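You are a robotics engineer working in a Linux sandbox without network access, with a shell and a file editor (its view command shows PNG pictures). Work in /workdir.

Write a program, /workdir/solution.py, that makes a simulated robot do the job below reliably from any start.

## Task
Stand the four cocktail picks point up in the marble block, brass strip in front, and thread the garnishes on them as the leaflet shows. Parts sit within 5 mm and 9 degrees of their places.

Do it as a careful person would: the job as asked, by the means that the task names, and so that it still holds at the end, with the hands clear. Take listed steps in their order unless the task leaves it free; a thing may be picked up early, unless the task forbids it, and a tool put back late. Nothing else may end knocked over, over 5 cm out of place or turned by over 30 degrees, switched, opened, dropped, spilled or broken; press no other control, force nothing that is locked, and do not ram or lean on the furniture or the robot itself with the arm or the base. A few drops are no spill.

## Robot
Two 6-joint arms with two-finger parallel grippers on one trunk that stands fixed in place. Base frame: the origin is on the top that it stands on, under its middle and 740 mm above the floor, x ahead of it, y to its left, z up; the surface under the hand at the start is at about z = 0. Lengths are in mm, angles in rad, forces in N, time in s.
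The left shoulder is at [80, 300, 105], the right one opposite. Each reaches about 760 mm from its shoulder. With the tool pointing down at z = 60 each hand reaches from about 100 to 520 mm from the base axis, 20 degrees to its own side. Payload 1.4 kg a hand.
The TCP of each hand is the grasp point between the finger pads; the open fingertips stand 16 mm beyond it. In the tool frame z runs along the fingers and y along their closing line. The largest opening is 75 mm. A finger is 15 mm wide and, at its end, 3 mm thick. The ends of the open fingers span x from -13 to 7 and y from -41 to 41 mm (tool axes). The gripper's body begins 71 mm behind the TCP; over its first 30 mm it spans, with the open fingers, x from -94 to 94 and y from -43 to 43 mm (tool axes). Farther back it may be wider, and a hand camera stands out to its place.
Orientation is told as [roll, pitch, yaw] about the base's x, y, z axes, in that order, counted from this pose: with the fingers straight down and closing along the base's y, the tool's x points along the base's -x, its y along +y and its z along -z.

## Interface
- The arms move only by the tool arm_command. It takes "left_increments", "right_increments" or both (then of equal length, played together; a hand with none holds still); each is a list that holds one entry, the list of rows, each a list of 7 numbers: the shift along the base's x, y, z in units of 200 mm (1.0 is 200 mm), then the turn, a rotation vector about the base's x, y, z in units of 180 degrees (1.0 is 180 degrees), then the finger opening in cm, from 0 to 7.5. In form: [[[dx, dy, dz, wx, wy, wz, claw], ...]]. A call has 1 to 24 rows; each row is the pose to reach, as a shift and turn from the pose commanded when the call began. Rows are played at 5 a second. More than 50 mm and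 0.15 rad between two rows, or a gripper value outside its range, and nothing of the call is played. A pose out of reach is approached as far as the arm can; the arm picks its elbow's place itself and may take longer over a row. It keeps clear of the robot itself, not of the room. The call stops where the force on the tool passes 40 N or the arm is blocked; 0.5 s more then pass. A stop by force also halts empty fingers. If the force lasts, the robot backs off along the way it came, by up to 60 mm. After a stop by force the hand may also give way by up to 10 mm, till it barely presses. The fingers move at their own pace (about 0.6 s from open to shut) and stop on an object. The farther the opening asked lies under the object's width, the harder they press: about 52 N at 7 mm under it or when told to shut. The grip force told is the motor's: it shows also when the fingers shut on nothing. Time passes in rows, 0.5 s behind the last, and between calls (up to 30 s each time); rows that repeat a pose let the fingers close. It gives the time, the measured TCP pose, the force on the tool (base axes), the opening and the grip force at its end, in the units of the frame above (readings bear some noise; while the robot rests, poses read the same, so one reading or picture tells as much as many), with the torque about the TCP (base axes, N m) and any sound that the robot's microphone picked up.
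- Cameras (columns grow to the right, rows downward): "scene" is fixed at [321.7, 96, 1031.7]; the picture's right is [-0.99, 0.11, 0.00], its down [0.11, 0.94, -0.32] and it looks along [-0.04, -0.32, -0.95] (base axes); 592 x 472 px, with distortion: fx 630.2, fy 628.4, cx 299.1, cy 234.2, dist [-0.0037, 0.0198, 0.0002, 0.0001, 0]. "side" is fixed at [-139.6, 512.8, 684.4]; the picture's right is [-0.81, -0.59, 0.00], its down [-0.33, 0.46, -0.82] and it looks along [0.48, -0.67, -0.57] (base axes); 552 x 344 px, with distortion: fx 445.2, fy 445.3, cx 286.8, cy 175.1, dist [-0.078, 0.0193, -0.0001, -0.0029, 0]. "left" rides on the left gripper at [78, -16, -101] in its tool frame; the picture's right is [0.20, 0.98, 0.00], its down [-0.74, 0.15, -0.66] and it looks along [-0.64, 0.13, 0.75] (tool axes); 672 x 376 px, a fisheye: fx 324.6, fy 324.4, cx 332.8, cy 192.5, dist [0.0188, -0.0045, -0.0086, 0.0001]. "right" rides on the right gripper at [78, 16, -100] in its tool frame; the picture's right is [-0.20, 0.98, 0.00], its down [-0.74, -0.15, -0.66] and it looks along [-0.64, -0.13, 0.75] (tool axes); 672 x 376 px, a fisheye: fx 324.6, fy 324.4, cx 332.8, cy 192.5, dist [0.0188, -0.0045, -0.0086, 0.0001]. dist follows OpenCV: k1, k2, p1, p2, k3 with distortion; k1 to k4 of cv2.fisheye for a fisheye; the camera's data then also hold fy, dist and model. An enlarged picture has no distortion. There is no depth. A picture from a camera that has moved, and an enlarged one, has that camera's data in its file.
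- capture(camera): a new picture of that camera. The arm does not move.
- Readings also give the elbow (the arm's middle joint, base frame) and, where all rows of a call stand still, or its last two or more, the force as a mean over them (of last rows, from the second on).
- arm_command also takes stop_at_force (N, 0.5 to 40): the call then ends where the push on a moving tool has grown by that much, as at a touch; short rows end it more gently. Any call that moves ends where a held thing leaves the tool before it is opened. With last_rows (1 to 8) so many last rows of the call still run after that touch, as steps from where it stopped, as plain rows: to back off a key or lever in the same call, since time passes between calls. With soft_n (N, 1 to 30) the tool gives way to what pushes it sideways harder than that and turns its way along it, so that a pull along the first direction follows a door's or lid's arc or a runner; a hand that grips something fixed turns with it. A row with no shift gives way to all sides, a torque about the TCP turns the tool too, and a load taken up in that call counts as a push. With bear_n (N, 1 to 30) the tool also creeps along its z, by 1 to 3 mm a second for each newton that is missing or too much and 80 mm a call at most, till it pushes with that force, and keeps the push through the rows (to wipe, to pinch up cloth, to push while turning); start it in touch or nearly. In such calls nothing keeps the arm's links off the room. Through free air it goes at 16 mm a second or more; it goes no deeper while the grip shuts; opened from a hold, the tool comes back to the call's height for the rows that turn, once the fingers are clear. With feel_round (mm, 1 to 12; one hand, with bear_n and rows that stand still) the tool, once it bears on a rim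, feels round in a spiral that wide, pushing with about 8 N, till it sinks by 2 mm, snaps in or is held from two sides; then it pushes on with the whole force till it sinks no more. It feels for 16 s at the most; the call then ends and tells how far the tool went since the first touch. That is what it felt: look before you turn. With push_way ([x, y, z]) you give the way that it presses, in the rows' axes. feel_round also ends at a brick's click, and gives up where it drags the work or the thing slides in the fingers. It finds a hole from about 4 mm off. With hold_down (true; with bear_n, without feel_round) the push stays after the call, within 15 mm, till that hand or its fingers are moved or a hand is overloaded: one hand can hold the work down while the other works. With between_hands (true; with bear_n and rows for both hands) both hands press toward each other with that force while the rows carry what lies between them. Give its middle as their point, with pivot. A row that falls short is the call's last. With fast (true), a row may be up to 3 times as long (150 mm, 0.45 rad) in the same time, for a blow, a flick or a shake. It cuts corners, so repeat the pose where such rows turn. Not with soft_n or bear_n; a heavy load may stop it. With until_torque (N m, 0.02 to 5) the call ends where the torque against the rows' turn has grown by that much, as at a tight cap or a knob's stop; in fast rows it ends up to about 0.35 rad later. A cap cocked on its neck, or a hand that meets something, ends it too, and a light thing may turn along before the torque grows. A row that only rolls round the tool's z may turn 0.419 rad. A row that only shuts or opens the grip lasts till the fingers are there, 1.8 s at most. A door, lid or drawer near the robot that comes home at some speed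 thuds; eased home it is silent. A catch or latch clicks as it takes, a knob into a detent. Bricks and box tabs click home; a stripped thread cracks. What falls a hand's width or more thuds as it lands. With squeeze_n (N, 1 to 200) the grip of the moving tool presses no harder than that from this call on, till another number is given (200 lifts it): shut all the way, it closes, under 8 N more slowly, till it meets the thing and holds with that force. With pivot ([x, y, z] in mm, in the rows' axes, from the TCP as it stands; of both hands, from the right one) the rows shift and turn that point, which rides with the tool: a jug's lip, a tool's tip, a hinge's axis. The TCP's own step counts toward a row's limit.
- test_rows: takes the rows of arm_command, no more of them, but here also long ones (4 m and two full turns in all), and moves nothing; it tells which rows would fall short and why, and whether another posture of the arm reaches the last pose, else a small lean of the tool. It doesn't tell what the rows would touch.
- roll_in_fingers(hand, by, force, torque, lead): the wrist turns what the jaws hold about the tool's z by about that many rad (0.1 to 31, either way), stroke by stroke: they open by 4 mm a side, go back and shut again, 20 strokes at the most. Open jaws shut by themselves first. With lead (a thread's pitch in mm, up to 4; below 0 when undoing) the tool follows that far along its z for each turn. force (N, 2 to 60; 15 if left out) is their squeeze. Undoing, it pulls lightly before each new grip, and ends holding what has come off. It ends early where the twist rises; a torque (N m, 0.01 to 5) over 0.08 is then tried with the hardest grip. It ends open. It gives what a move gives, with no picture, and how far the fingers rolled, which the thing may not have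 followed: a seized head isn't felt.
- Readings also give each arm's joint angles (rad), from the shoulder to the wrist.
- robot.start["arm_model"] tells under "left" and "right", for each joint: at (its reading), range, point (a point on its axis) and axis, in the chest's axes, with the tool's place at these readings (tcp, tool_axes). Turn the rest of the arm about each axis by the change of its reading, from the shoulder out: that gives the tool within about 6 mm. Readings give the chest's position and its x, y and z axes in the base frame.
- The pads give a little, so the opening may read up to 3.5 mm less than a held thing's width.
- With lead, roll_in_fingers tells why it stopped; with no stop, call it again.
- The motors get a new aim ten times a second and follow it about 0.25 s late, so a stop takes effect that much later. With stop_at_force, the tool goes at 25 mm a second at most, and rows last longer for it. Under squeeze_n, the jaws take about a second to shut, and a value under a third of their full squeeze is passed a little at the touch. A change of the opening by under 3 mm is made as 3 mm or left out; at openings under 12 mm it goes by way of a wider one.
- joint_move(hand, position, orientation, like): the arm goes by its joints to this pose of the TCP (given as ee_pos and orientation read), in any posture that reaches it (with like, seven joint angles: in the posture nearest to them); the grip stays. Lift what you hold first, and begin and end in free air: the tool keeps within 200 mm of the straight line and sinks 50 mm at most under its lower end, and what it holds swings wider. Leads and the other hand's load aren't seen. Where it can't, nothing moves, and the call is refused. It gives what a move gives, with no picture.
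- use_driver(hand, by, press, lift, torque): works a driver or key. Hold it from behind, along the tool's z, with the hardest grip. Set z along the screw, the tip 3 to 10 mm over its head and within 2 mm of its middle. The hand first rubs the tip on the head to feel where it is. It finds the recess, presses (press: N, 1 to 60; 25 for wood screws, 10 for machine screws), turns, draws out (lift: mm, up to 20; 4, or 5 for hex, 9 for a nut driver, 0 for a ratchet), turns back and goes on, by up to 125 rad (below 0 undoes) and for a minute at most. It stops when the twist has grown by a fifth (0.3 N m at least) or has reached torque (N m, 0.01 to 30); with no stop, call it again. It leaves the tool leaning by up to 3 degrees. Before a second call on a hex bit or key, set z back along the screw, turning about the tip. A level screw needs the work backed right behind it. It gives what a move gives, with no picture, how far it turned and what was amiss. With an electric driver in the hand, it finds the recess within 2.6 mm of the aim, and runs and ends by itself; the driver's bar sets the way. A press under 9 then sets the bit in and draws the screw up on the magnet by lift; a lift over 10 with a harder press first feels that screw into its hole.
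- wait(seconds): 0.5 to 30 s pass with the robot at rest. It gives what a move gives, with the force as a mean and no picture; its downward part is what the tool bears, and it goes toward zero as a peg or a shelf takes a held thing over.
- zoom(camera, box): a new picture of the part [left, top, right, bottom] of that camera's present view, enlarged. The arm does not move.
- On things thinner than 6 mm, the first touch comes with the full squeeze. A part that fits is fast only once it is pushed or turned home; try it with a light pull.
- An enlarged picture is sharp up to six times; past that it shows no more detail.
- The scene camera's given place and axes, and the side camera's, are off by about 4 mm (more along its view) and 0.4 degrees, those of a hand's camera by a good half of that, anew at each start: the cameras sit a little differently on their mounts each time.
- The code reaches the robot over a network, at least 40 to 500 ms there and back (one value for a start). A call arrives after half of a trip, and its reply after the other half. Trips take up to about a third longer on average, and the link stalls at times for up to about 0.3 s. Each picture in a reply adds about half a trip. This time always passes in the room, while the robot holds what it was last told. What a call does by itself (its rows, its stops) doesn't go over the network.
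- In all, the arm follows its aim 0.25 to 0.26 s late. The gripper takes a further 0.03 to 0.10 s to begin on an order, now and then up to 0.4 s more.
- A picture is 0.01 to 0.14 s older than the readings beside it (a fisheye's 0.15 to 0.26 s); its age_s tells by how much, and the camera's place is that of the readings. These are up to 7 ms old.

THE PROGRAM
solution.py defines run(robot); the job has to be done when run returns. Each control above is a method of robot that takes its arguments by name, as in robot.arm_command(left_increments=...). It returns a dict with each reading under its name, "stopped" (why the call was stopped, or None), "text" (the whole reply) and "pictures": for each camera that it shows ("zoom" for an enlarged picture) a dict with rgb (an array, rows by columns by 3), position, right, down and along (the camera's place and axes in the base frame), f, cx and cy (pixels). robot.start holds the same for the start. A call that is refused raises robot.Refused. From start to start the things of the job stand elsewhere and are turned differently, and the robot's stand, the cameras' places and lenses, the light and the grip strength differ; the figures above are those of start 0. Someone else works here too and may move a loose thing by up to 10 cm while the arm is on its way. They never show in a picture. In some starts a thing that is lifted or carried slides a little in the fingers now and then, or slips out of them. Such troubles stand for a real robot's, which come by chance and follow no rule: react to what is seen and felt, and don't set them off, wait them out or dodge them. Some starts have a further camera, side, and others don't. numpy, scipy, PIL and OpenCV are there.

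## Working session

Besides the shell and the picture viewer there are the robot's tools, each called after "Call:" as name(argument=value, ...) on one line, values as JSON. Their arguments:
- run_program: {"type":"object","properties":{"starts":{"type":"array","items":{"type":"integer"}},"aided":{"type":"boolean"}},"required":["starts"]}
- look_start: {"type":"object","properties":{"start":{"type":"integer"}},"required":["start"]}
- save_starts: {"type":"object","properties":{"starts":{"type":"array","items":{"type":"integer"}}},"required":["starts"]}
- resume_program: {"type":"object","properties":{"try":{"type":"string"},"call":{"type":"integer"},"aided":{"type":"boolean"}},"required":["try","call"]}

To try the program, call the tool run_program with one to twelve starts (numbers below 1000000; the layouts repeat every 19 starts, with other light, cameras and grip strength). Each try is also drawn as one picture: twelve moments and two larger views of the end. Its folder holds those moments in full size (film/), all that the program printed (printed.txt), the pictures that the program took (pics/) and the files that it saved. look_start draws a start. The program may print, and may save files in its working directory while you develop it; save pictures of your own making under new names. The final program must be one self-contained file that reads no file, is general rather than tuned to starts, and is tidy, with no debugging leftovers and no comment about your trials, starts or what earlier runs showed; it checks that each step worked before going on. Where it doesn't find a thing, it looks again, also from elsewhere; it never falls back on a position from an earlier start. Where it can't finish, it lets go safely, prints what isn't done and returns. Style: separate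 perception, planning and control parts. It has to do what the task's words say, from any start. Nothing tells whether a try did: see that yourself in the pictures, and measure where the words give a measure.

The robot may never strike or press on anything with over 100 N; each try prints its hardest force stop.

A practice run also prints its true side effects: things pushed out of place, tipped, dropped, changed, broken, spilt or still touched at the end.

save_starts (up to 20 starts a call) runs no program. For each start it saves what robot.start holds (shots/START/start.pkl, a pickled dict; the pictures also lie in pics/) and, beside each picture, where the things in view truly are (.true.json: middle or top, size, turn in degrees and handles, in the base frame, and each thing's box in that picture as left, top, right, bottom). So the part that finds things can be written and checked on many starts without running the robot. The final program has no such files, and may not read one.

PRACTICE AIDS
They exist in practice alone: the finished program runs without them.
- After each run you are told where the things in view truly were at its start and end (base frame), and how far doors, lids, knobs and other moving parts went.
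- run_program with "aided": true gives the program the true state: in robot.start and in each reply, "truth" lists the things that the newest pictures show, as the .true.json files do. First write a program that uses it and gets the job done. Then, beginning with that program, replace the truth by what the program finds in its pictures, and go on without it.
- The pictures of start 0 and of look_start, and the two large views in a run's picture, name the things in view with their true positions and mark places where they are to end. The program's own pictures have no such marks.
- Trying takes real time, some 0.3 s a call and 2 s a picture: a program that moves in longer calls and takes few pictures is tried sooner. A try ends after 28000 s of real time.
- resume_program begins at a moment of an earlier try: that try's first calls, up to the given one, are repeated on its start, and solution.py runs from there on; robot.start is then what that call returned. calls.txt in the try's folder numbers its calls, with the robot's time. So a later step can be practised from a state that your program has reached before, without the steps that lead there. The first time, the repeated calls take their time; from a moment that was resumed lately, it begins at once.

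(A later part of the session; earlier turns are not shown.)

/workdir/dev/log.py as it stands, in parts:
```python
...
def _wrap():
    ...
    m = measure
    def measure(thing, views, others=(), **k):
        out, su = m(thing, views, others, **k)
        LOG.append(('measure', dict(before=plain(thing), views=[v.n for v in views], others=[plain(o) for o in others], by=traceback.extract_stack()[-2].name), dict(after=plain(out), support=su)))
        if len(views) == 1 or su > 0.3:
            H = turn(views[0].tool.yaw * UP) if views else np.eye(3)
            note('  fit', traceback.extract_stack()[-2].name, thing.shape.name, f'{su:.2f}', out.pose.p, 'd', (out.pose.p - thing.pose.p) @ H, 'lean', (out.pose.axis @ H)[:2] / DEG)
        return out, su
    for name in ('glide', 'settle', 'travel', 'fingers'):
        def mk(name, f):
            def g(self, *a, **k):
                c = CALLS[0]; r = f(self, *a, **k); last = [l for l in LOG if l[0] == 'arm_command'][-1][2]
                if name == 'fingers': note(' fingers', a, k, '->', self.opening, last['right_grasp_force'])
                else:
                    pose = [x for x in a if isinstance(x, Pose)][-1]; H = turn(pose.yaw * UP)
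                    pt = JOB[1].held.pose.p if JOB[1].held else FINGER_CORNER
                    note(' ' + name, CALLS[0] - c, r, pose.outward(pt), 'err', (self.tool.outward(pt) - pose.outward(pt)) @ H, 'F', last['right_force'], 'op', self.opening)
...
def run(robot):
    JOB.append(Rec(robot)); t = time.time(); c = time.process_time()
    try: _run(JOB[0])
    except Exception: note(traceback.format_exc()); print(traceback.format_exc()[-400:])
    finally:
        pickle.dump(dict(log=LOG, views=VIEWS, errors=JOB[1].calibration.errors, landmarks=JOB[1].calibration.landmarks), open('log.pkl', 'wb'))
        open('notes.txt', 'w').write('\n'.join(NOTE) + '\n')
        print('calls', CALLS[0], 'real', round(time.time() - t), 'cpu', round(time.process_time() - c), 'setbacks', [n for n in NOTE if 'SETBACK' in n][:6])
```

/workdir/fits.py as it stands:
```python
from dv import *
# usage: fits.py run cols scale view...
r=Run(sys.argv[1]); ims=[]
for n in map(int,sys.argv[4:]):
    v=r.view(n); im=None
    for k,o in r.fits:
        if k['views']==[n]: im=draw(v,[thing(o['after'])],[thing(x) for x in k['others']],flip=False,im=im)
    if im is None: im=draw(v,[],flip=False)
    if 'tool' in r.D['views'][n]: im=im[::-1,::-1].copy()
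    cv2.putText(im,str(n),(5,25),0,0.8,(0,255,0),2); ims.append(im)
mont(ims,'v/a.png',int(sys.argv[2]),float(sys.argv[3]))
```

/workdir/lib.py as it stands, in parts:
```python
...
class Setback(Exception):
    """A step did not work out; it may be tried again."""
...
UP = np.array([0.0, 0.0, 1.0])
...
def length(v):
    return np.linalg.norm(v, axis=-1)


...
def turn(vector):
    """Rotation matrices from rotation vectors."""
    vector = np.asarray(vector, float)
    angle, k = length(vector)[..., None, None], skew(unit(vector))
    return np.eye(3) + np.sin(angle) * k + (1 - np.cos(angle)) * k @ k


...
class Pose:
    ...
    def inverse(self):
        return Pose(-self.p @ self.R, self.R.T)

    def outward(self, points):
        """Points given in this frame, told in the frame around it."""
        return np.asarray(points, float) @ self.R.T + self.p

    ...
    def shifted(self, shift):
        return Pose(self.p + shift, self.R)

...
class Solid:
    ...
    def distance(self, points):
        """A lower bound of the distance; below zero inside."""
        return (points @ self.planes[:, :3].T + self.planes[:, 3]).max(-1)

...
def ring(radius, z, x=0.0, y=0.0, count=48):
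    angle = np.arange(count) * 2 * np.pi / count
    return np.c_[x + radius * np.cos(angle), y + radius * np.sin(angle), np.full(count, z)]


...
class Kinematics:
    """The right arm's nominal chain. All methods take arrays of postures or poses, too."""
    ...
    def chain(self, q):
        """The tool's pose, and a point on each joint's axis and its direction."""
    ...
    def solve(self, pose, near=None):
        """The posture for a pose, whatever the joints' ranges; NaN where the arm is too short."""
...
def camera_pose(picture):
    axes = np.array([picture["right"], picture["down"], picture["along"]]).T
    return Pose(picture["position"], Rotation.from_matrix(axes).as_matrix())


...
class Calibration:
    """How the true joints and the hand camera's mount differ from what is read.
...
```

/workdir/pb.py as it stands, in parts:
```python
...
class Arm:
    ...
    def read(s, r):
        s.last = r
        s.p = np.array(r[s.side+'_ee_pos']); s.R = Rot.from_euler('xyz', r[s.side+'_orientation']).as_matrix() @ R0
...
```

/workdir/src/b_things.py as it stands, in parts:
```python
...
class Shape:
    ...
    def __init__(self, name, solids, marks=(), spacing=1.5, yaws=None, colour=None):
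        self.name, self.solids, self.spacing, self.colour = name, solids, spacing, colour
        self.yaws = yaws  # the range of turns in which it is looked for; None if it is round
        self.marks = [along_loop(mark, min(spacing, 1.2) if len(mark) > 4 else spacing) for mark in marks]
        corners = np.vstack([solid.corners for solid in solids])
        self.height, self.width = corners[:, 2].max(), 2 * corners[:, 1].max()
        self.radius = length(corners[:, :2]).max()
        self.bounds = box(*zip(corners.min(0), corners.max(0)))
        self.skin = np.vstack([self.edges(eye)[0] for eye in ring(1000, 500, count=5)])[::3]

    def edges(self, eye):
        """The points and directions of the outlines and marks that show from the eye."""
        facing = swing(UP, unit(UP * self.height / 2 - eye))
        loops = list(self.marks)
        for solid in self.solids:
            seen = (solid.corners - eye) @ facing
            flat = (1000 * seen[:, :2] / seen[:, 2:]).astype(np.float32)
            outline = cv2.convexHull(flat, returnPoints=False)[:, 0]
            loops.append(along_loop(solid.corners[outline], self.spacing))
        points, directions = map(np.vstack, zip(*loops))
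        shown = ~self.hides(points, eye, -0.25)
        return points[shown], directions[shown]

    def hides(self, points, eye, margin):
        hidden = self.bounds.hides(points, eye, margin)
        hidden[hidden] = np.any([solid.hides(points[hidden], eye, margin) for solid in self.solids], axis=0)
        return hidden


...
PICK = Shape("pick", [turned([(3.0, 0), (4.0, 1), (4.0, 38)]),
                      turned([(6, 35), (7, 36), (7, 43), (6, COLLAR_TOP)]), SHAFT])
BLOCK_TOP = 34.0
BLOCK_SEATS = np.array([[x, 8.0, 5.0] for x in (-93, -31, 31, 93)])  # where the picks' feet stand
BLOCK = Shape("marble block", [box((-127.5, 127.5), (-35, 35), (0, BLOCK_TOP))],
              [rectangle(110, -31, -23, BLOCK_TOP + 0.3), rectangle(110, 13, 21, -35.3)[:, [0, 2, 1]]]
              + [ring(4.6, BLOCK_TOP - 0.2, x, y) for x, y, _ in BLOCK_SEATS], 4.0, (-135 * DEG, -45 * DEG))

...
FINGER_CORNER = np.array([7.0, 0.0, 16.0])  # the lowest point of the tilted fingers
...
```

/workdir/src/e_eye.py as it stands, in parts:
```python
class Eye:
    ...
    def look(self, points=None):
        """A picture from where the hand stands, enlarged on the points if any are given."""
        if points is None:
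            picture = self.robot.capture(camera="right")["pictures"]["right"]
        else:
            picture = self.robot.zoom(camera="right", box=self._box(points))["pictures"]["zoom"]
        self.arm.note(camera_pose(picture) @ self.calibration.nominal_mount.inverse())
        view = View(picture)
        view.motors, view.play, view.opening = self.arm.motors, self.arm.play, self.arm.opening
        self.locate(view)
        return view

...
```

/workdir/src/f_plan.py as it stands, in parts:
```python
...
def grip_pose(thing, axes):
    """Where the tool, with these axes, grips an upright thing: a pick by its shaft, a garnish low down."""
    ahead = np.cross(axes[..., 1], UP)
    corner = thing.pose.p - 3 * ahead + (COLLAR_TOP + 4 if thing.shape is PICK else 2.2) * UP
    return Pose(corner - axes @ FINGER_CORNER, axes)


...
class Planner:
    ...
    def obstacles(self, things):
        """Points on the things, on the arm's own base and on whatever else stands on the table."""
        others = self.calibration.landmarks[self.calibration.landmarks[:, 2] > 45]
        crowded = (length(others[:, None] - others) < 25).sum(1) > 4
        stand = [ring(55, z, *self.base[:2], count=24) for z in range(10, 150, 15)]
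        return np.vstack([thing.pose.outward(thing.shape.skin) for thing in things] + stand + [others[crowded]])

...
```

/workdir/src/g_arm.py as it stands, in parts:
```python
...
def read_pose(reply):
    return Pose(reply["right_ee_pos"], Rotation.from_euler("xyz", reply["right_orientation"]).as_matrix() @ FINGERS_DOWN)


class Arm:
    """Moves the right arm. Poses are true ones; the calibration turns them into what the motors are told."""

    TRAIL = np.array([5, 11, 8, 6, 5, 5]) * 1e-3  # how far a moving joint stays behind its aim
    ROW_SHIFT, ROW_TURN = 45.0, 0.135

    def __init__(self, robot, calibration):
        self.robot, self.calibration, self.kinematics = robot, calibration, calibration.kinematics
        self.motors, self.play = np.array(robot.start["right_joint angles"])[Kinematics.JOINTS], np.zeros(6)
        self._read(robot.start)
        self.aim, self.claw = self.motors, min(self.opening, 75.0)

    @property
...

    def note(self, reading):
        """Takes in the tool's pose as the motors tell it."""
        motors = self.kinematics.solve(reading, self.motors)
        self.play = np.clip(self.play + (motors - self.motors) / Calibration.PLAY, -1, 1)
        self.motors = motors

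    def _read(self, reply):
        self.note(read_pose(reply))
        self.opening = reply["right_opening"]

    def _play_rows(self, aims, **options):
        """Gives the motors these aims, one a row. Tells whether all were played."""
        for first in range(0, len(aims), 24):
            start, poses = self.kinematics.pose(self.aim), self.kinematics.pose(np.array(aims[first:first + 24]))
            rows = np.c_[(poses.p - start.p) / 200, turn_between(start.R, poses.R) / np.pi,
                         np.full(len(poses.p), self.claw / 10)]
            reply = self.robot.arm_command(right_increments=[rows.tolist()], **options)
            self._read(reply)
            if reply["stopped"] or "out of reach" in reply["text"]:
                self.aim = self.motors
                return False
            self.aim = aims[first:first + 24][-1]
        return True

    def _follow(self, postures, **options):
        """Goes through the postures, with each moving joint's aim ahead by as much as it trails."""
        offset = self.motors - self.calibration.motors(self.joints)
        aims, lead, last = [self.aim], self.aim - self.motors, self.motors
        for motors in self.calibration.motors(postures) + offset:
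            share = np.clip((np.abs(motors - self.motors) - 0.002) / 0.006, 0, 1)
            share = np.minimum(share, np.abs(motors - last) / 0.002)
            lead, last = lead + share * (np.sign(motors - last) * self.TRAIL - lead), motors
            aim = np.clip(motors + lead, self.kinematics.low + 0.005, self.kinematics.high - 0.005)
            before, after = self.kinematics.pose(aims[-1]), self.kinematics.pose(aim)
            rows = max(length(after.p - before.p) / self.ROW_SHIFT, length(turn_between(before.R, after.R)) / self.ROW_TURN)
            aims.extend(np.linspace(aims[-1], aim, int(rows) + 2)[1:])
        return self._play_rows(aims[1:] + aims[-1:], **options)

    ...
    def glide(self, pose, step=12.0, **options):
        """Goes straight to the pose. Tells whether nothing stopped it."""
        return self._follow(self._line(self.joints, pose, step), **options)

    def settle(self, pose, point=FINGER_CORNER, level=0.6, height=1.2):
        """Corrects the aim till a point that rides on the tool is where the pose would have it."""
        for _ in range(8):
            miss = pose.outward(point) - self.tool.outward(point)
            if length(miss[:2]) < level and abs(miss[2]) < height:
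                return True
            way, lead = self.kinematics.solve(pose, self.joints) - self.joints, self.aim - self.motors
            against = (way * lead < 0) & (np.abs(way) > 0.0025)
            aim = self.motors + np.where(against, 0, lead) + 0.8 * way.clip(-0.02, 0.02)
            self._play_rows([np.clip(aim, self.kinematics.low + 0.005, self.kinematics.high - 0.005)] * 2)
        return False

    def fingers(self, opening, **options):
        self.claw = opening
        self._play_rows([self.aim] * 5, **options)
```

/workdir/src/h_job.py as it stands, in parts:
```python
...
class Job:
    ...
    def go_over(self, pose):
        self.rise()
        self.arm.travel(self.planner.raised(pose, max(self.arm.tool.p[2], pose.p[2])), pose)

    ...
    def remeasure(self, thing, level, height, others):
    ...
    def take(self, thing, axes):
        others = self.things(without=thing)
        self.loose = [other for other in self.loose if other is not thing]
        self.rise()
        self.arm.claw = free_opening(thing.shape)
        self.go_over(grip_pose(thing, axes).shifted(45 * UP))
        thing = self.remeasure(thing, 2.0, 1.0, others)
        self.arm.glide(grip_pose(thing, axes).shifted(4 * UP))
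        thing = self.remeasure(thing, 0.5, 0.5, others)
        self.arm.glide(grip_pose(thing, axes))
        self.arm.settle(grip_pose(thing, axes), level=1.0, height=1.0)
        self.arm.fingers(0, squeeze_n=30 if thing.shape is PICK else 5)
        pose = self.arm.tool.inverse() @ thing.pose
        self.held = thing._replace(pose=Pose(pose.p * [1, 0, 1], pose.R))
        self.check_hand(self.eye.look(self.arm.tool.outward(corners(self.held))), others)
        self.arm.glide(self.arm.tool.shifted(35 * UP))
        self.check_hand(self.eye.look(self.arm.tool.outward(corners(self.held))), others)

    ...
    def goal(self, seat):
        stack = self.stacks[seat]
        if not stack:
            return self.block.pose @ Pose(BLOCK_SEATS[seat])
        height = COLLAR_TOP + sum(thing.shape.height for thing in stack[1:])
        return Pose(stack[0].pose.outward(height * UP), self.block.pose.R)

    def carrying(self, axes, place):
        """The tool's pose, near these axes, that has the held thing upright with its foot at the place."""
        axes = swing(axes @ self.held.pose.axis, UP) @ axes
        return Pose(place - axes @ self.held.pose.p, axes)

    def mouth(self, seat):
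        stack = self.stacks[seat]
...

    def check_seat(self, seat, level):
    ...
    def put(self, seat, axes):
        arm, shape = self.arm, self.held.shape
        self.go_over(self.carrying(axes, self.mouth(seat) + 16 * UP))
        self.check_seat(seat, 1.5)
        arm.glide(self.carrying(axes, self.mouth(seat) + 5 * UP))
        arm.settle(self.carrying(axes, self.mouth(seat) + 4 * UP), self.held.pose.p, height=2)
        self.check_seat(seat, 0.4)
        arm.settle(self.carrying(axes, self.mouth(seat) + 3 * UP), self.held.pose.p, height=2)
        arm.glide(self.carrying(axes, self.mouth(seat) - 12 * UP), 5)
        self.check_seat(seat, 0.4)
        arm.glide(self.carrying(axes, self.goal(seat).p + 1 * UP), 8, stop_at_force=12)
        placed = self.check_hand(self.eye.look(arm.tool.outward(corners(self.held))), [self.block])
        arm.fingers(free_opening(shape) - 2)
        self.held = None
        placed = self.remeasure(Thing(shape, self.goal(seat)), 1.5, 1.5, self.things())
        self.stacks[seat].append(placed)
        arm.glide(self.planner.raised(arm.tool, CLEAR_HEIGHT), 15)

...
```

```bash
cd /workdir && python3 - <<'E'
s=open('src/g_arm.py').read()
a=s.index('    def note(self'); b=s.index('    def _play_rows')
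s=s[:a]+'''    def _read(self, reply):
        angles = np.array(reply["right_joint angles"])[Kinematics.JOINTS]
        motors = (angles + self.kinematics.solve(read_pose(reply), angles)) / 2
        self.play = np.clip(self.play + (motors - self.motors) / Calibration.PLAY, -1, 1)
        self.motors, self.opening = motors, reply["right_opening"]

'''+s[b:]
a=s.index('    def settle(self'); b=s.index('    def fingers')
s=s[:a]+'''    def _levers(self, point):
        """Where a point that rides on the tool is, and how each joint moves it."""
        tool, pivots, axes = self.kinematics.chain(self.joints)
        return tool.outward(point), np.cross(axes, tool.outward(point) - pivots)

    def settle(self, point, place, tolerance, by_dipping=False):
        """Brings a point that rides on the tool to the place, or to where a dip takes it there.

        The wrist does most of this, as its joints slip in the finest steps.
        """
        joints = [self.SHOULDER if by_dipping else self.ELBOW, self.PITCH, self.YAW]
        for _ in range(10):
            here, levers = self._levers(point)
            way = np.zeros(6)
            way[joints] = np.linalg.solve(levers[joints] @ levers[joints].T + 200 * np.eye(3), levers[joints] @ (place - here))
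            way[self.SHOULDER] = 0
            if length(way @ levers) < tolerance:
                return True
            way[length(way[:, None] * levers) < tolerance / 2] = 0
            push = np.maximum((self.aim - self.motors) * np.sign(way), 0.6 * self.TRAIL) + np.abs(way).clip(0.0015, 0.04)
            self._play_rows([np.where(way != 0, self.motors + np.sign(way) * push, self._relaxed())] * 2)
        return False

    def _relaxed(self):
        """An aim under which no joint slips any further."""
        return self.motors + 0.6 * (self.aim - self.motors)

    def dip(self, point, z):
        """Lowers a point that rides on the tool by the shoulder alone, so that it keeps to its arc."""
        here, levers = self._levers(point)
        start, end = self._relaxed(), self._relaxed()
        way = (z - here[2]) / levers[self.SHOULDER, 2]
        end[self.SHOULDER] = self.motors[self.SHOULDER] + way + np.sign(way) * self.TRAIL[self.SHOULDER]
        self._play_rows([*np.linspace(start, end, 7)[1:], end], stop_at_force=25)

'''+s[b:]
s=s.replace("    ROW_SHIFT,","    SHOULDER, ELBOW, PITCH, YAW = 1, 2, 3, 4\n    ROW_SHIFT,")
s=s.replace("TRAIL = np.array([5, 11, 8, 6, 5, 5])","TRAIL = np.array([5, 10, 8.5, 6.5, 7, 5])")
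s=s.replace('''        for first in range(0, len(aims), 24):
            start, poses = self.kinematics.pose(self.aim), self.kinematics.pose(np.array(aims[first:first + 24]))''','''        aims = np.clip(aims, self.kinematics.low + 0.005, self.kinematics.high - 0.005)
        for first in range(0, len(aims), 24):
            start, poses = self.kinematics.pose(self.aim), self.kinematics.pose(aims[first:first + 24])''')
s=s.replace("            aim = np.clip(motors + lead, self.kinematics.low + 0.005, self.kinematics.high - 0.005)\n","            aim = motors + lead\n")
open('src/g_arm.py','w').write(s)
s=open('src/e_eye.py').read()
s=s.replace("        self.arm.note(camera_pose(picture) @ self.calibration.nominal_mount.inverse())\n","")
open('src/e_eye.py','w').write(s)
s=open('src/b_things.py').read()
s=s.replace('[[x, 8.0, 5.0] for x in (-93','[[x, 8.0, 9.0] for x in (-93').replace("[ring(4.6, BLOCK_TOP - 0.2, x, y) for x, y, _ in BLOCK_SEATS]","[ring(4.5, BLOCK_TOP - 1.0, x, y) for x, y, _ in BLOCK_SEATS]")
s=s.replace("shown = ~self.hides(points, eye, -0.25)","shown = ~self.hides(points, eye, -0.25 - self.relief)")
s=s.replace("        self.skin =","        self.relief = max([0] + [-solids[0].distance(mark).min() for mark in marks])  # how deep marks are sunk\n        self.skin =")
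open('src/b_things.py','w').write(s)
s=open('src/f_plan.py').read()
s=s.replace("stand = [ring(55, z, *self.base[:2], count=24) for z in range(10, 150, 15)]","stand = [ring(radius, z, *self.base[:2], count=24) for radius in (20, 45, 70) for z in range(10, 170, 15)]")
open('src/f_plan.py','w').write(s)
s=open('src/h_job.py').read()
s=s.replace('''        self.arm.glide(grip_pose(thing, axes).shifted(4 * UP))
        thing = self.remeasure(thing, 0.5, 0.5, others)
        self.arm.glide(grip_pose(thing, axes))
        self.arm.settle(grip_pose(thing, axes), level=1.0, height=1.0)
''','''        self.arm.glide(grip_pose(thing, axes).shifted(3 * UP))
        thing = self.remeasure(thing, 0.5, 0.5, others)
        self.arm.settle(FINGER_CORNER, grip_pose(thing, axes).outward(FINGER_CORNER), 1.0)
''')
a=s.index('        self.go_over(self.carrying(axes, self.mouth(seat) + 16'); b=s.index('        arm.glide(self.carrying(axes, self.goal(seat).p')
s=s[:a]+'''        self.go_over(self.carrying(axes, self.mouth(seat) + 20 * UP))
        self.check_seat(seat, 1.5)
        for _ in range(3):
            arm.glide(self.carrying(axes, self.mouth(seat) + 8 * UP))
            arm.settle(self.held.pose.p, self.mouth(seat), 0.7, by_dipping=True)
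            self.check_seat(seat, 0.4)
            arm.settle(self.held.pose.p, self.mouth(seat), 0.4 if shape is PICK else 0.7, by_dipping=True)
            arm.dip(self.held.pose.p, self.mouth(seat)[2] - 10)
            self.check_seat(seat, 0.4)
            if arm.tool.outward(self.held.pose.p)[2] < self.mouth(seat)[2] - 4:
                break
        else:
            raise Setback("not in")
'''+s[b:]
open('src/h_job.py','w').write(s)
s=open('dev/log.py').read()
s=s.replace("('glide', 'settle', 'travel', 'fingers')","('glide', 'settle', 'travel', 'fingers', 'dip')")
s=s.replace("""                else:
                    pose =""","""                elif name in ('settle', 'dip'):
                    if name == 'settle': self.dev_place = a[1]
                    note(' ' + name, CALLS[0] - c, r, a[1], 'err', (self.tool.outward(a[0]) - self.dev_place) @ turn(self.tool.yaw * UP), 'F', last['right_force'], 'op', self.opening)
                else:
                    pose =""").replace("print(traceback.format_exc()[-400:])","print(traceback.format_exc()[-100:])")
open('dev/log.py','w').write(s)
E
python3 build.py log
```

```text
(no output)
```

Call:
run_program(starts=[0,13], aided=true)

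```text
start 0: the program ran to its end; ended at 240 s after 131 calls; force stops 0; side effects: none; picture: runs/011_start0/film.png
truly, at the start (base frame, mm): marble pick block middle [470.0, -148.0, 17.0], turned -91.0 degrees; steel cocktail pick middle [200.0, -327.0, 64.0], turned -113.0 degrees; red cherry middle [286.0, -181.0, 14.0], turned -88.0 degrees; orange wheel middle [344.0, -227.0, 8.0], turned -88.0 degrees; red cherry middle [282.0, -71.0, 14.0], turned -88.0 degrees; steel cocktail pick middle [241.0, -345.0, 64.0], turned -113.0 degrees; candied ginger middle [279.0, -238.0, 11.0], turned -88.0 degrees; lime wheel middle [226.0, -128.0, 8.0], turned -88.0 degrees; red cherry middle [229.0, -240.0, 14.0], turned -88.0 degrees; steel cocktail pick middle [283.0, -363.0, 64.0], turned -113.0 degrees; green olive middle [222.0, -16.0, 16.0], turned -88.0 degrees; pearl onion middle [289.0, -126.0, 13.0], turned -88.0 degrees; green olive middle [347.0, -154.0, 16.0], turned -88.0 degrees; steel cocktail pick middle [324.0, -380.0, 64.0], turned -113.0 degrees; pineapple cube middle [272.0, -14.0, 13.0], turned -88.0 degrees; orange wheel middle [337.0, -21.0, 8.0], turned -88.0 degrees
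truly, at the end (base frame, mm): marble pick block middle [470.0, -148.0, 17.0], turned -91.0 degrees; steel cocktail pick middle [199.0, -327.0, 64.0], turned -113.0 degrees; red cherry middle [286.0, -181.0, 14.0], turned -88.0 degrees; orange wheel middle [344.0, -227.0, 8.0], turned -88.0 degrees; red cherry middle [282.0, -71.0, 14.0], turned -88.0 degrees; steel cocktail pick middle [477.0, -180.0, 68.0], turned -46.0 degrees; candied ginger middle [279.0, -238.0, 11.0], turned -88.0 degrees; lime wheel middle [226.0, -128.0, 8.0], turned -88.0 degrees; red cherry middle [229.0, -240.0, 14.0], turned -88.0 degrees; steel cocktail pick middle [478.0, -118.0, 68.0], turned -62.0 degrees; green olive middle [222.0, -16.0, 16.0], turned -88.0 degrees; pearl onion middle [289.0, -126.0, 13.0], turned -88.0 degrees; green olive middle [347.0, -154.0, 16.0], turned -88.0 degrees; steel cocktail pick middle [479.0, -56.0, 68.0], turned 30.0 degrees; pineapple cube middle [272.0, -14.0, 13.0], turned -88.0 degrees; orange wheel middle [337.0, -21.0, 8.0], turned -88.0 degrees
calibration 5231
se Setback("no pose in reach above the place")
<run_path>.Setback: no pose in reach above the place

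calls 131 real 246 cpu 25 setbacks ['131 SETBACK no pose in reach above the place']

start 13: the program ran to its end; ended at 448 s after 294 calls; force stops 0; side effects: gp orange01 is still touched; picture: runs/011_start13/film.png
truly, at the start (base frame, mm): marble pick block middle [384.0, -96.0, 17.0], turned -92.0 degrees; steel cocktail pick middle [272.0, -316.0, 64.0], turned -102.0 degrees; red cherry middle [201.0, -127.0, 14.0], turned -95.0 degrees; orange wheel middle [253.0, -179.0, 8.0], turned -95.0 degrees; red cherry middle [210.0, -17.0, 14.0], turned -95.0 degrees; steel cocktail pick middle [316.0, -325.0, 64.0], turned -102.0 degrees; candied ginger middle [188.0, -183.0, 11.0], turned -95.0 degrees; lime wheel middle [148.0, -67.0, 8.0], turned -95.0 degrees; red cherry middle [138.0, -178.0, 14.0], turned -95.0 degrees; steel cocktail pick middle [360.0, -335.0, 64.0], turned -102.0 degrees; green olive middle [158.0, 45.0, 16.0], turned -95.0 degrees; pearl onion middle [211.0, -72.0, 13.0], turned -95.0 degrees; green olive middle [265.0, -107.0, 16.0], turned -95.0 degrees; steel cocktail pick middle [404.0, -344.0, 64.0], turned -102.0 degrees; pineapple cube middle [207.0, 40.0, 13.0], turned -95.0 degrees; orange wheel middle [271.0, 26.0, 8.0], turned -95.0 degrees
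truly, at the end (base frame, mm): marble pick block middle [384.0, -96.0, 17.0], turned -92.0 degrees; steel cocktail pick middle [389.0, -189.0, 68.0], turned -58.0 degrees; red cherry middle [201.0, -127.0, 14.0], turned -95.0 degrees; orange wheel middle [395.0, -2.0, 126.0], turned -68.0 degrees; red cherry middle [210.0, -17.0, 14.0], turned -95.0 degrees; steel cocktail pick middle [391.0, -128.0, 68.0], turned -66.0 degrees; candied ginger middle [392.0, -67.0, 60.0], turned 178.0 degrees; lime wheel middle [148.0, -67.0, 8.0], turned -95.0 degrees; red cherry middle [138.0, -178.0, 14.0], turned -95.0 degrees; steel cocktail pick middle [393.0, -66.0, 68.0], turned -58.0 degrees; green olive middle [158.0, 45.0, 16.0], turned -95.0 degrees; pearl onion middle [211.0, -72.0, 13.0], turned -95.0 degrees; green olive middle [392.0, -128.0, 65.0], turned -124.0 degrees; steel cocktail pick middle [398.0, 0.0, 68.0], turned -40.0 degrees; pineapple cube middle [388.0, -188.0, 62.0], turned 178.0 degrees; orange wheel middle [271.0, 26.0, 8.0], turned -95.0 degrees
calibration 5685
^^^^
  File "solution.py", line 1145, in put
    raise Setback("not in")
<run_path>.Setback: not in

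calls 294 real 511 cpu 37 setbacks ['294 SETBACK not in']
```

```bash
cd /workdir && tail -14 runs/011_start0/notes.txt | grep -v '^ ' | cut -c1-150; grep -A9 PLAN runs/011_start0/notes.txt | tail -10 | cut -c1-150; grep -E 'PLAN|dip' runs/011_start13/notes.txt | cut -c1-130;  sed -n '/PLAN cherry/,/PLAN cand/p' runs/011_start13/notes.txt | cut -c1-130;  sed -n '/PLAN orange/,$p' runs/011_start13/notes.txt | grep -v '^ '| sed -n '14,28p' | cut -c1-130
```

```text
<run_path>.Setback: no pose in reach above the place

130 == PLAN pick [ 191.5 -324.6    6.5] tilt 26 [-82, 7]
131  glide 1 True [ 465.3 -180.7  147.6] err [-0.5 -0.2  1.7] F [-4.3, -0.7, -2.9] op 20.0
131 SETBACK no pose in reach above the place
131 Traceback (most recent call last):
  File "solution.py", line 1239, in run
    try: _run(JOB[0])
         ~~~~^^^^^^^^
  File "solution.py", line 1169, in run
    Job(robot).run()
    ~~~~~~~~~~~~~~^^
39 == PLAN pick [ 406.  -345.2    2.1] tilt 23 [-22, 37]
62  dip 1 None 20.12036692128417 err [-0.4 -0.2 -9.9] F [-1.3, -0.6, -0.5] op 2.3
68 == PLAN pick [ 362.4 -336.     2.5] tilt 20 [-7, 37]
88  dip 1 None 19.287567758589297 err [-0.7 -0.1 -9. ] F [-1.0, -1.2, 0.5] op 2.3
94 == PLAN pick [ 318.5 -326.6    2.8] tilt 20 [-7, 30]
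115  dip 1 None 20.051022978955892 err [-1.  -0.1 -7.9] F [0.5, 0.3, 1.4] op 2.3
121 == PLAN pick [ 274.7 -317.3    3.4] tilt 29 [-30, 15]
153  dip 1 None 20.07689873705449 err [-0.3 -0.1 -9.6] F [-2.3, -1.0, -1.0] op 2.3
159 == PLAN cherry [272.3 -48.3   2.5] tilt 29 [52, 7]
176  dip 1 None 113.67369452729633 err [ 0.4  0.1 -8.4] F [-0.7, -0.1, 1.2] op 21.8
182 == PLAN candied ginger [ 189.6 -183.8    3.8] tilt 35 [85, -2]
202  dip 1 None 112.9921207929076 err [ 0.5 -0.1 -7.4] F [-0.1, -0.7, 0.8] op 17.8
208 == PLAN olive [ 267.  -108.2    3. ] tilt 29 [45, 15]
229  dip 1 None 113.16591638181902 err [  0.4   0.7 -10.5] F [-1.2, -1.8, -1.5] op 18.5
235 == PLAN pineapple cube [209.8  39.6   3.3] tilt 29 [84, -2]
259  dip 1 None 113.50095595326746 err [ -0.5  -0.1 -10.7] F [-0.5, -0.1, -0.4] op 19.1
265 == PLAN orange wheel [ 255.2 -180.8    4.8] tilt 26 [22, 45]
284  dip 1 None 114.42950158328497 err [ 1.   0.8 -4.2] F [-1.5, -0.7, 0.4] op 46.9
288  dip 1 None 114.2843641699122 err [ 0.8 -0.7 -3.8] F [-0.1, -1.1, 1.1] op 46.9
293  dip 1 None 114.1682186974314 err [ 0.9  0.1 -4.1] F [-2.9, -2.6, 0.0] op 46.9
159 == PLAN cherry [272.3 -48.3   2.5] tilt 29 [52, 7]
160  glide 1 True [ 386.6 -192.7  147.6] err [-1.1  0.1 -1. ] F [-2.1, -1.1, -1.3] op 20.1
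161  travel 1 None [270.5 -50.7  49.7] err [-2.2 -0.  -2.1] F [0.3, 0.7, 2.6] op 37.3
162   fit remeasure cherry 0.76 [272.2 -48.4   2.8] d [-0.2  0.   0.3] lean [-0.  0.]
163  glide 1 True [270.3 -50.8   8. ] err [-1.7  1.1 -1.8] F [0.5, -0.7, 1.2] op 37.3
164   fit remeasure cherry 0.78 [271.6 -48.2   2.6] d [-0.1  0.6 -0.2] lean [-0.1  0. ]
165  settle 1 True [269.8 -50.5   4.8] err [0.4 0.2 0.2] F [1.5, 0.9, 1.8] op 37.3
166  fingers (0,) {'squeeze_n': 5} -> 21.8 3.5
167   fit check_hand cherry 0.80 [270.3 -46.9   3.3] d [0.2 0.7 0.7] lean [-0.1  0.4]
168  glide 1 True [270.3 -46.9  38.3] err [-1.5  0.2 -0.5] F [-0.3, -0.1, -1.5] op 21.8
169   fit check_hand cherry 0.80 [269.4 -47.6  37.8] d [0.3 0.1 0.1] lean [-0.4  0.4]
170  glide 1 True [269.4 -47.6 160. ] err [-0.5 -0.1 -1.5] F [1.1, -1.6, -0.5] op 21.8
171  travel 1 None [398.2  -4.8 143.3] err [-2.1  0.6 -2.2] F [2.5, 3.4, 2.3] op 21.8
172   fit check_hand cherry 0.79 [396.4  -4.4 141. ] d [ 0.3  0.  -0.1] lean [ 0.2 -0.1]
172   fit check_seat pick 0.80 [397.9  -5.1   5.7] d [-0.1 -0.7  0.3] lean [ 0.2 -0.2]
173  glide 1 True [398.3  -5.4 131.7] err [-1.1 -0.5 -3. ] F [2.7, 2.6, 1.8] op 21.8
174  settle 1 True [398.3  -5.4 123.7] err [-0.2  0.1  5.2] F [2.1, 2.9, 1.1] op 21.8
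175   fit check_hand cherry 0.76 [398.3  -5.3 128.8] d [ 0.2 -0.  -0. ] lean [-0.1 -0.2]
175   fit check_seat pick 0.82 [397.8  -5.2   5.7] d [-0.1 -0.   0. ] lean [ 0.2 -0.1]
175  settle 0 True [398.3  -5.4 123.7] err [-0.   0.1  5.1] F [2.1, 2.9, 1.1] op 21.8
176  dip 1 None 113.67369452729633 err [ 0.4  0.1 -8.4] F [-0.7, -0.1, 1.2] op 21.8
177   fit check_hand cherry 0.76 [398.6  -5.2 115.3] d [-0.1  0.   0.1] lean [0.8 0.9]
177   fit check_seat pick 0.86 [397.8  -5.    5.2] d [ 0.   0.2 -0.5] lean [ 0.2 -0.1]
178  glide 1 True [398.   -5.   50.2] err [ 3.2  1.9 -0.4] F [3.2, 3.5, 4.0] op 21.8
179   fit check_hand cherry 0.71 [400.9  -2.9  50.1] d [-0.1 -0.1  0.3] lean [0.4 0.2]
180  fingers (np.float64(35.0),) {} -> 34.6 0.1
181   fit remeasure cherry 0.78 [399.7  -2.6  50.2] d [2.  2.2 1. ] lean [ 0.3 -0. ]
182  glide 1 True [396.5  -4.1 127.6] err [-1.6 -0.1 -3.5] F [-2.0, -1.6, -2.4] op 34.6
182 == PLAN candied ginger [ 189.6 -183.8    3.8] tilt 35 [85, -2]
279   fit check_hand orange wheel 0.59 [399.8  -7.3 141.7] d [0.4 0.  0.1] lean [ 0.1 -0.3]
279   fit check_seat pick 0.70 [398.   -3.2   6.2] d [1.4 1.2 1. ] lean [ 0.1 -0.3]
280  glide 1 True [398.6  -3.4 132.2] err [-0.8 -0.7 -1. ] F [2.9, 2.6, 0.9] op 46.9
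281  settle 1 True [398.6  -3.4 124.2] err [-0.5  0.4  6.5] F [3.3, 2.8, 0.9] op 46.9
282   fit check_hand orange wheel 0.69 [398.4  -3.2 130.1] d [ 0.5 -0.1 -0.7] lean [-1.3 -0.5]
282   fit check_seat pick 0.70 [398.5  -3.4   6.4] d [ 0.3 -0.5  0.2] lean [ 0.1 -0.3]
283  settle 1 True [399.1  -3.6 124.4] err [-0.1  0.5  5.5] F [0.4, 0.0, 0.4] op 46.9
284  dip 1 None 114.42950158328497 err [ 1.   0.8 -4.2] F [-1.5, -0.7, 0.4] op 46.9
285   fit check_hand orange wheel 0.33 [399.9  -1.5 121.5] d [1.  0.2 1.3] lean [-0.6 -0.2]
285   fit check_seat pick 0.54 [398.3  -2.9   6.3] d [ 0.2  0.5 -0.1] lean [ 0.1 -0.3]
286  glide 1 True [398.9  -3.1 132.3] err [-1.  -0.3 -2.2] F [-3.9, -4.7, -3.3] op 46.9
286  settle 0 True [398.9  -3.1 124.3] err [-1.  -0.3  5.8] F [-3.9, -4.7, -3.3] op 46.9
287   fit check_hand orange wheel 0.39 [398.5  -3.8 130.4] d [0.2 0.1 0.3] lean [ 0.2 -0.2]
287   fit check_seat pick 0.61 [398.3  -2.6   6.3] d [ 0.2  0.2 -0. ] lean [ 0.1 -0.3]
287  settle 0 True [398.9  -2.8 124.3] err [-0.9 -0.4  6.1] F [-3.9, -4.7, -3.3] op 46.9
```

```bash
cd /workdir && sed -n '/PLAN orange/,$p' runs/011_start13/notes.txt | sed -n '1,13p' | cut -c1-130; python3 fits.py 011_start13 3 0.75 $(sed -n '/PLAN orange/,$p' runs/011_start13/notes.txt | grep fit | cut -d' ' -f1 | uniq | sed -n '2,7p')
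```

```text
265 == PLAN orange wheel [ 255.2 -180.8    4.8] tilt 26 [22, 45]
266  glide 1 True [ 385.8 -190.3  147.6] err [-0.5 -0.1 -0.2] F [-2.0, -0.6, -2.0] op 32.3
267  travel 1 None [ 252.4 -182.    52. ] err [ 0.1  0.6 -0.2] F [0.2, 0.7, 1.0] op 64.4
268   fit remeasure orange wheel 0.88 [ 255.7 -181.2    3. ] d [ 0.3 -0.5 -1.8] lean [ 0.2 -0. ]
269  glide 1 True [ 252.9 -182.3    8.2] err [-1.2  1.3 -0.6] F [-0.3, -0.5, 1.0] op 64.4
270   fit remeasure orange wheel 0.89 [ 255.8 -180.7    3.2] d [0.3 0.4 0.2] lean [ 0.4 -0.1]
272  settle 2 True [ 253.  -181.9    5.4] err [-0.1 -0.3 -0.3] F [-2.0, -1.1, -0.4] op 64.4
273  fingers (0,) {'squeeze_n': 5} -> 46.9 5.8
274   fit check_hand orange wheel 0.65 [ 256.6 -181.1    3.3] d [0.6 0.3 0.1] lean [ 0.9 -0.5]
275  glide 1 True [ 256.6 -181.1   38.3] err [-0.4 -0.1 -0.5] F [-0.3, -0.2, -1.3] op 46.9
276   fit check_hand orange wheel 0.60 [ 256.3 -180.8   37.6] d [ 0.3  0.5 -0.2] lean [ 2.3 -0.4]
277  glide 1 True [ 256.3 -180.8  160. ] err [ 0.2 -0.2 -2.8] F [0.4, -2.5, -2.0] op 46.9
278  travel 1 None [398.3  -5.2 143.2] err [-0.9 -2.6 -1.5] F [4.2, 2.3, 3.5] op 46.9
```

View /workdir/v/a.png

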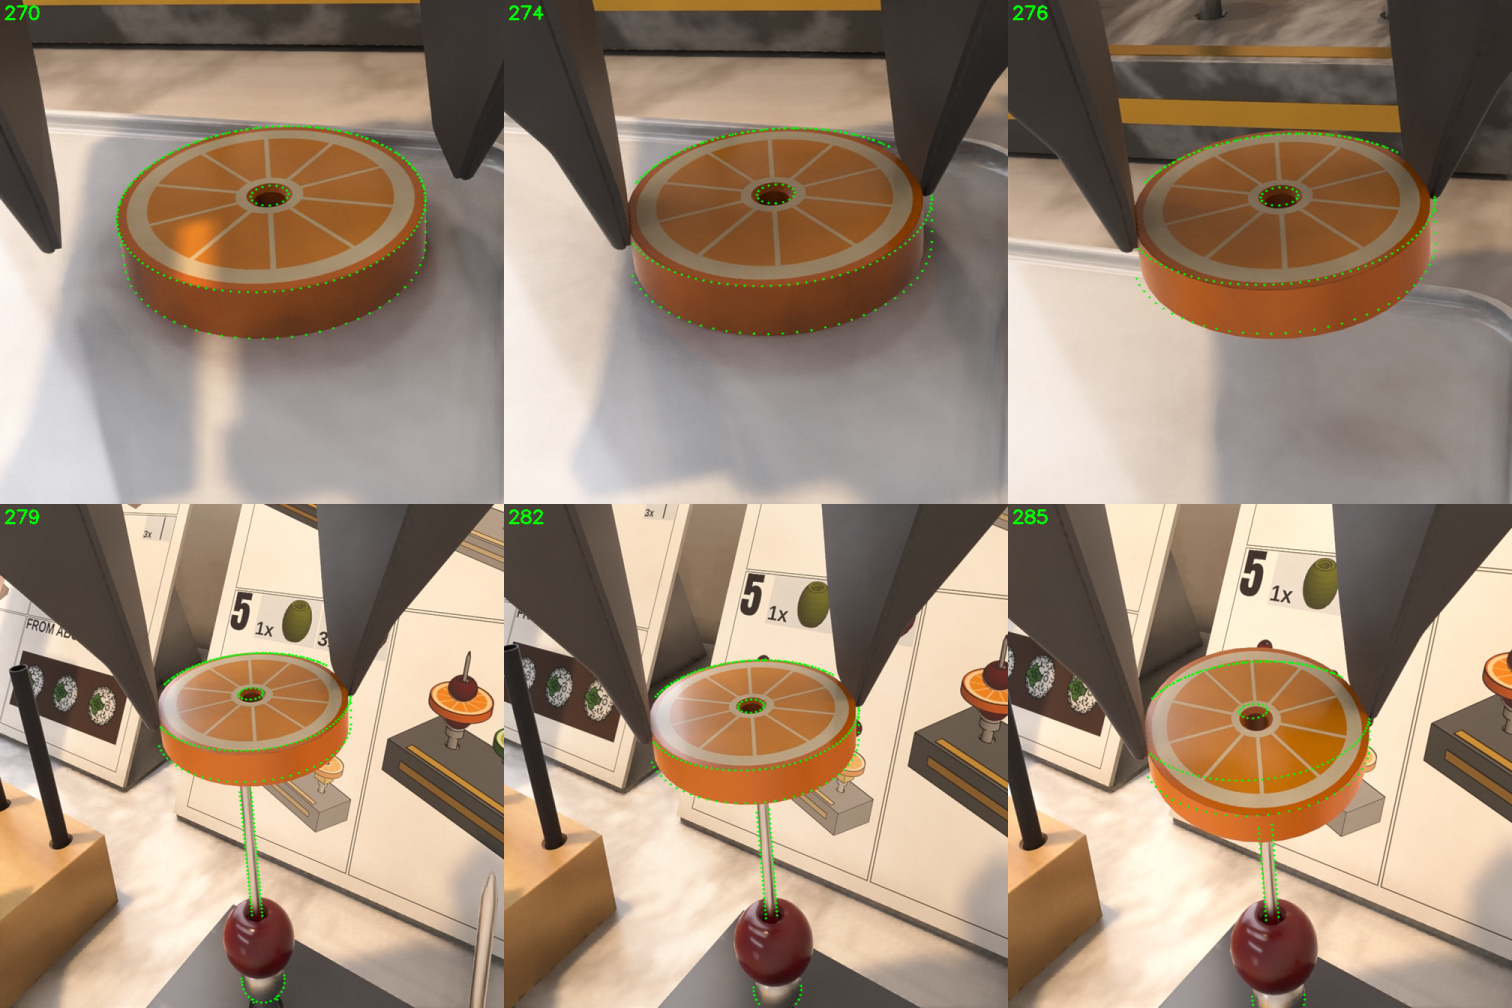

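```bash
cd /workdir && python3 fits.py 011_start13 3 0.75 164 169 $(sed -n '/PLAN cand/,/PLAN olive/p' runs/011_start13/notes.txt | grep fit | cut -d' ' -f1 | uniq | sed -n '4p') $(sed -n '/PLAN olive/,/PLAN pine/p' runs/011_start13/notes.txt | grep fit | cut -d' ' -f1 | uniq | sed -n '4p;5p')  $(sed -n '/PLAN pine/,$p' runs/011_start13/notes.txt | grep fit | cut -d' ' -f1 | uniq | sed -n '4p')
```

```text
(no output)
```

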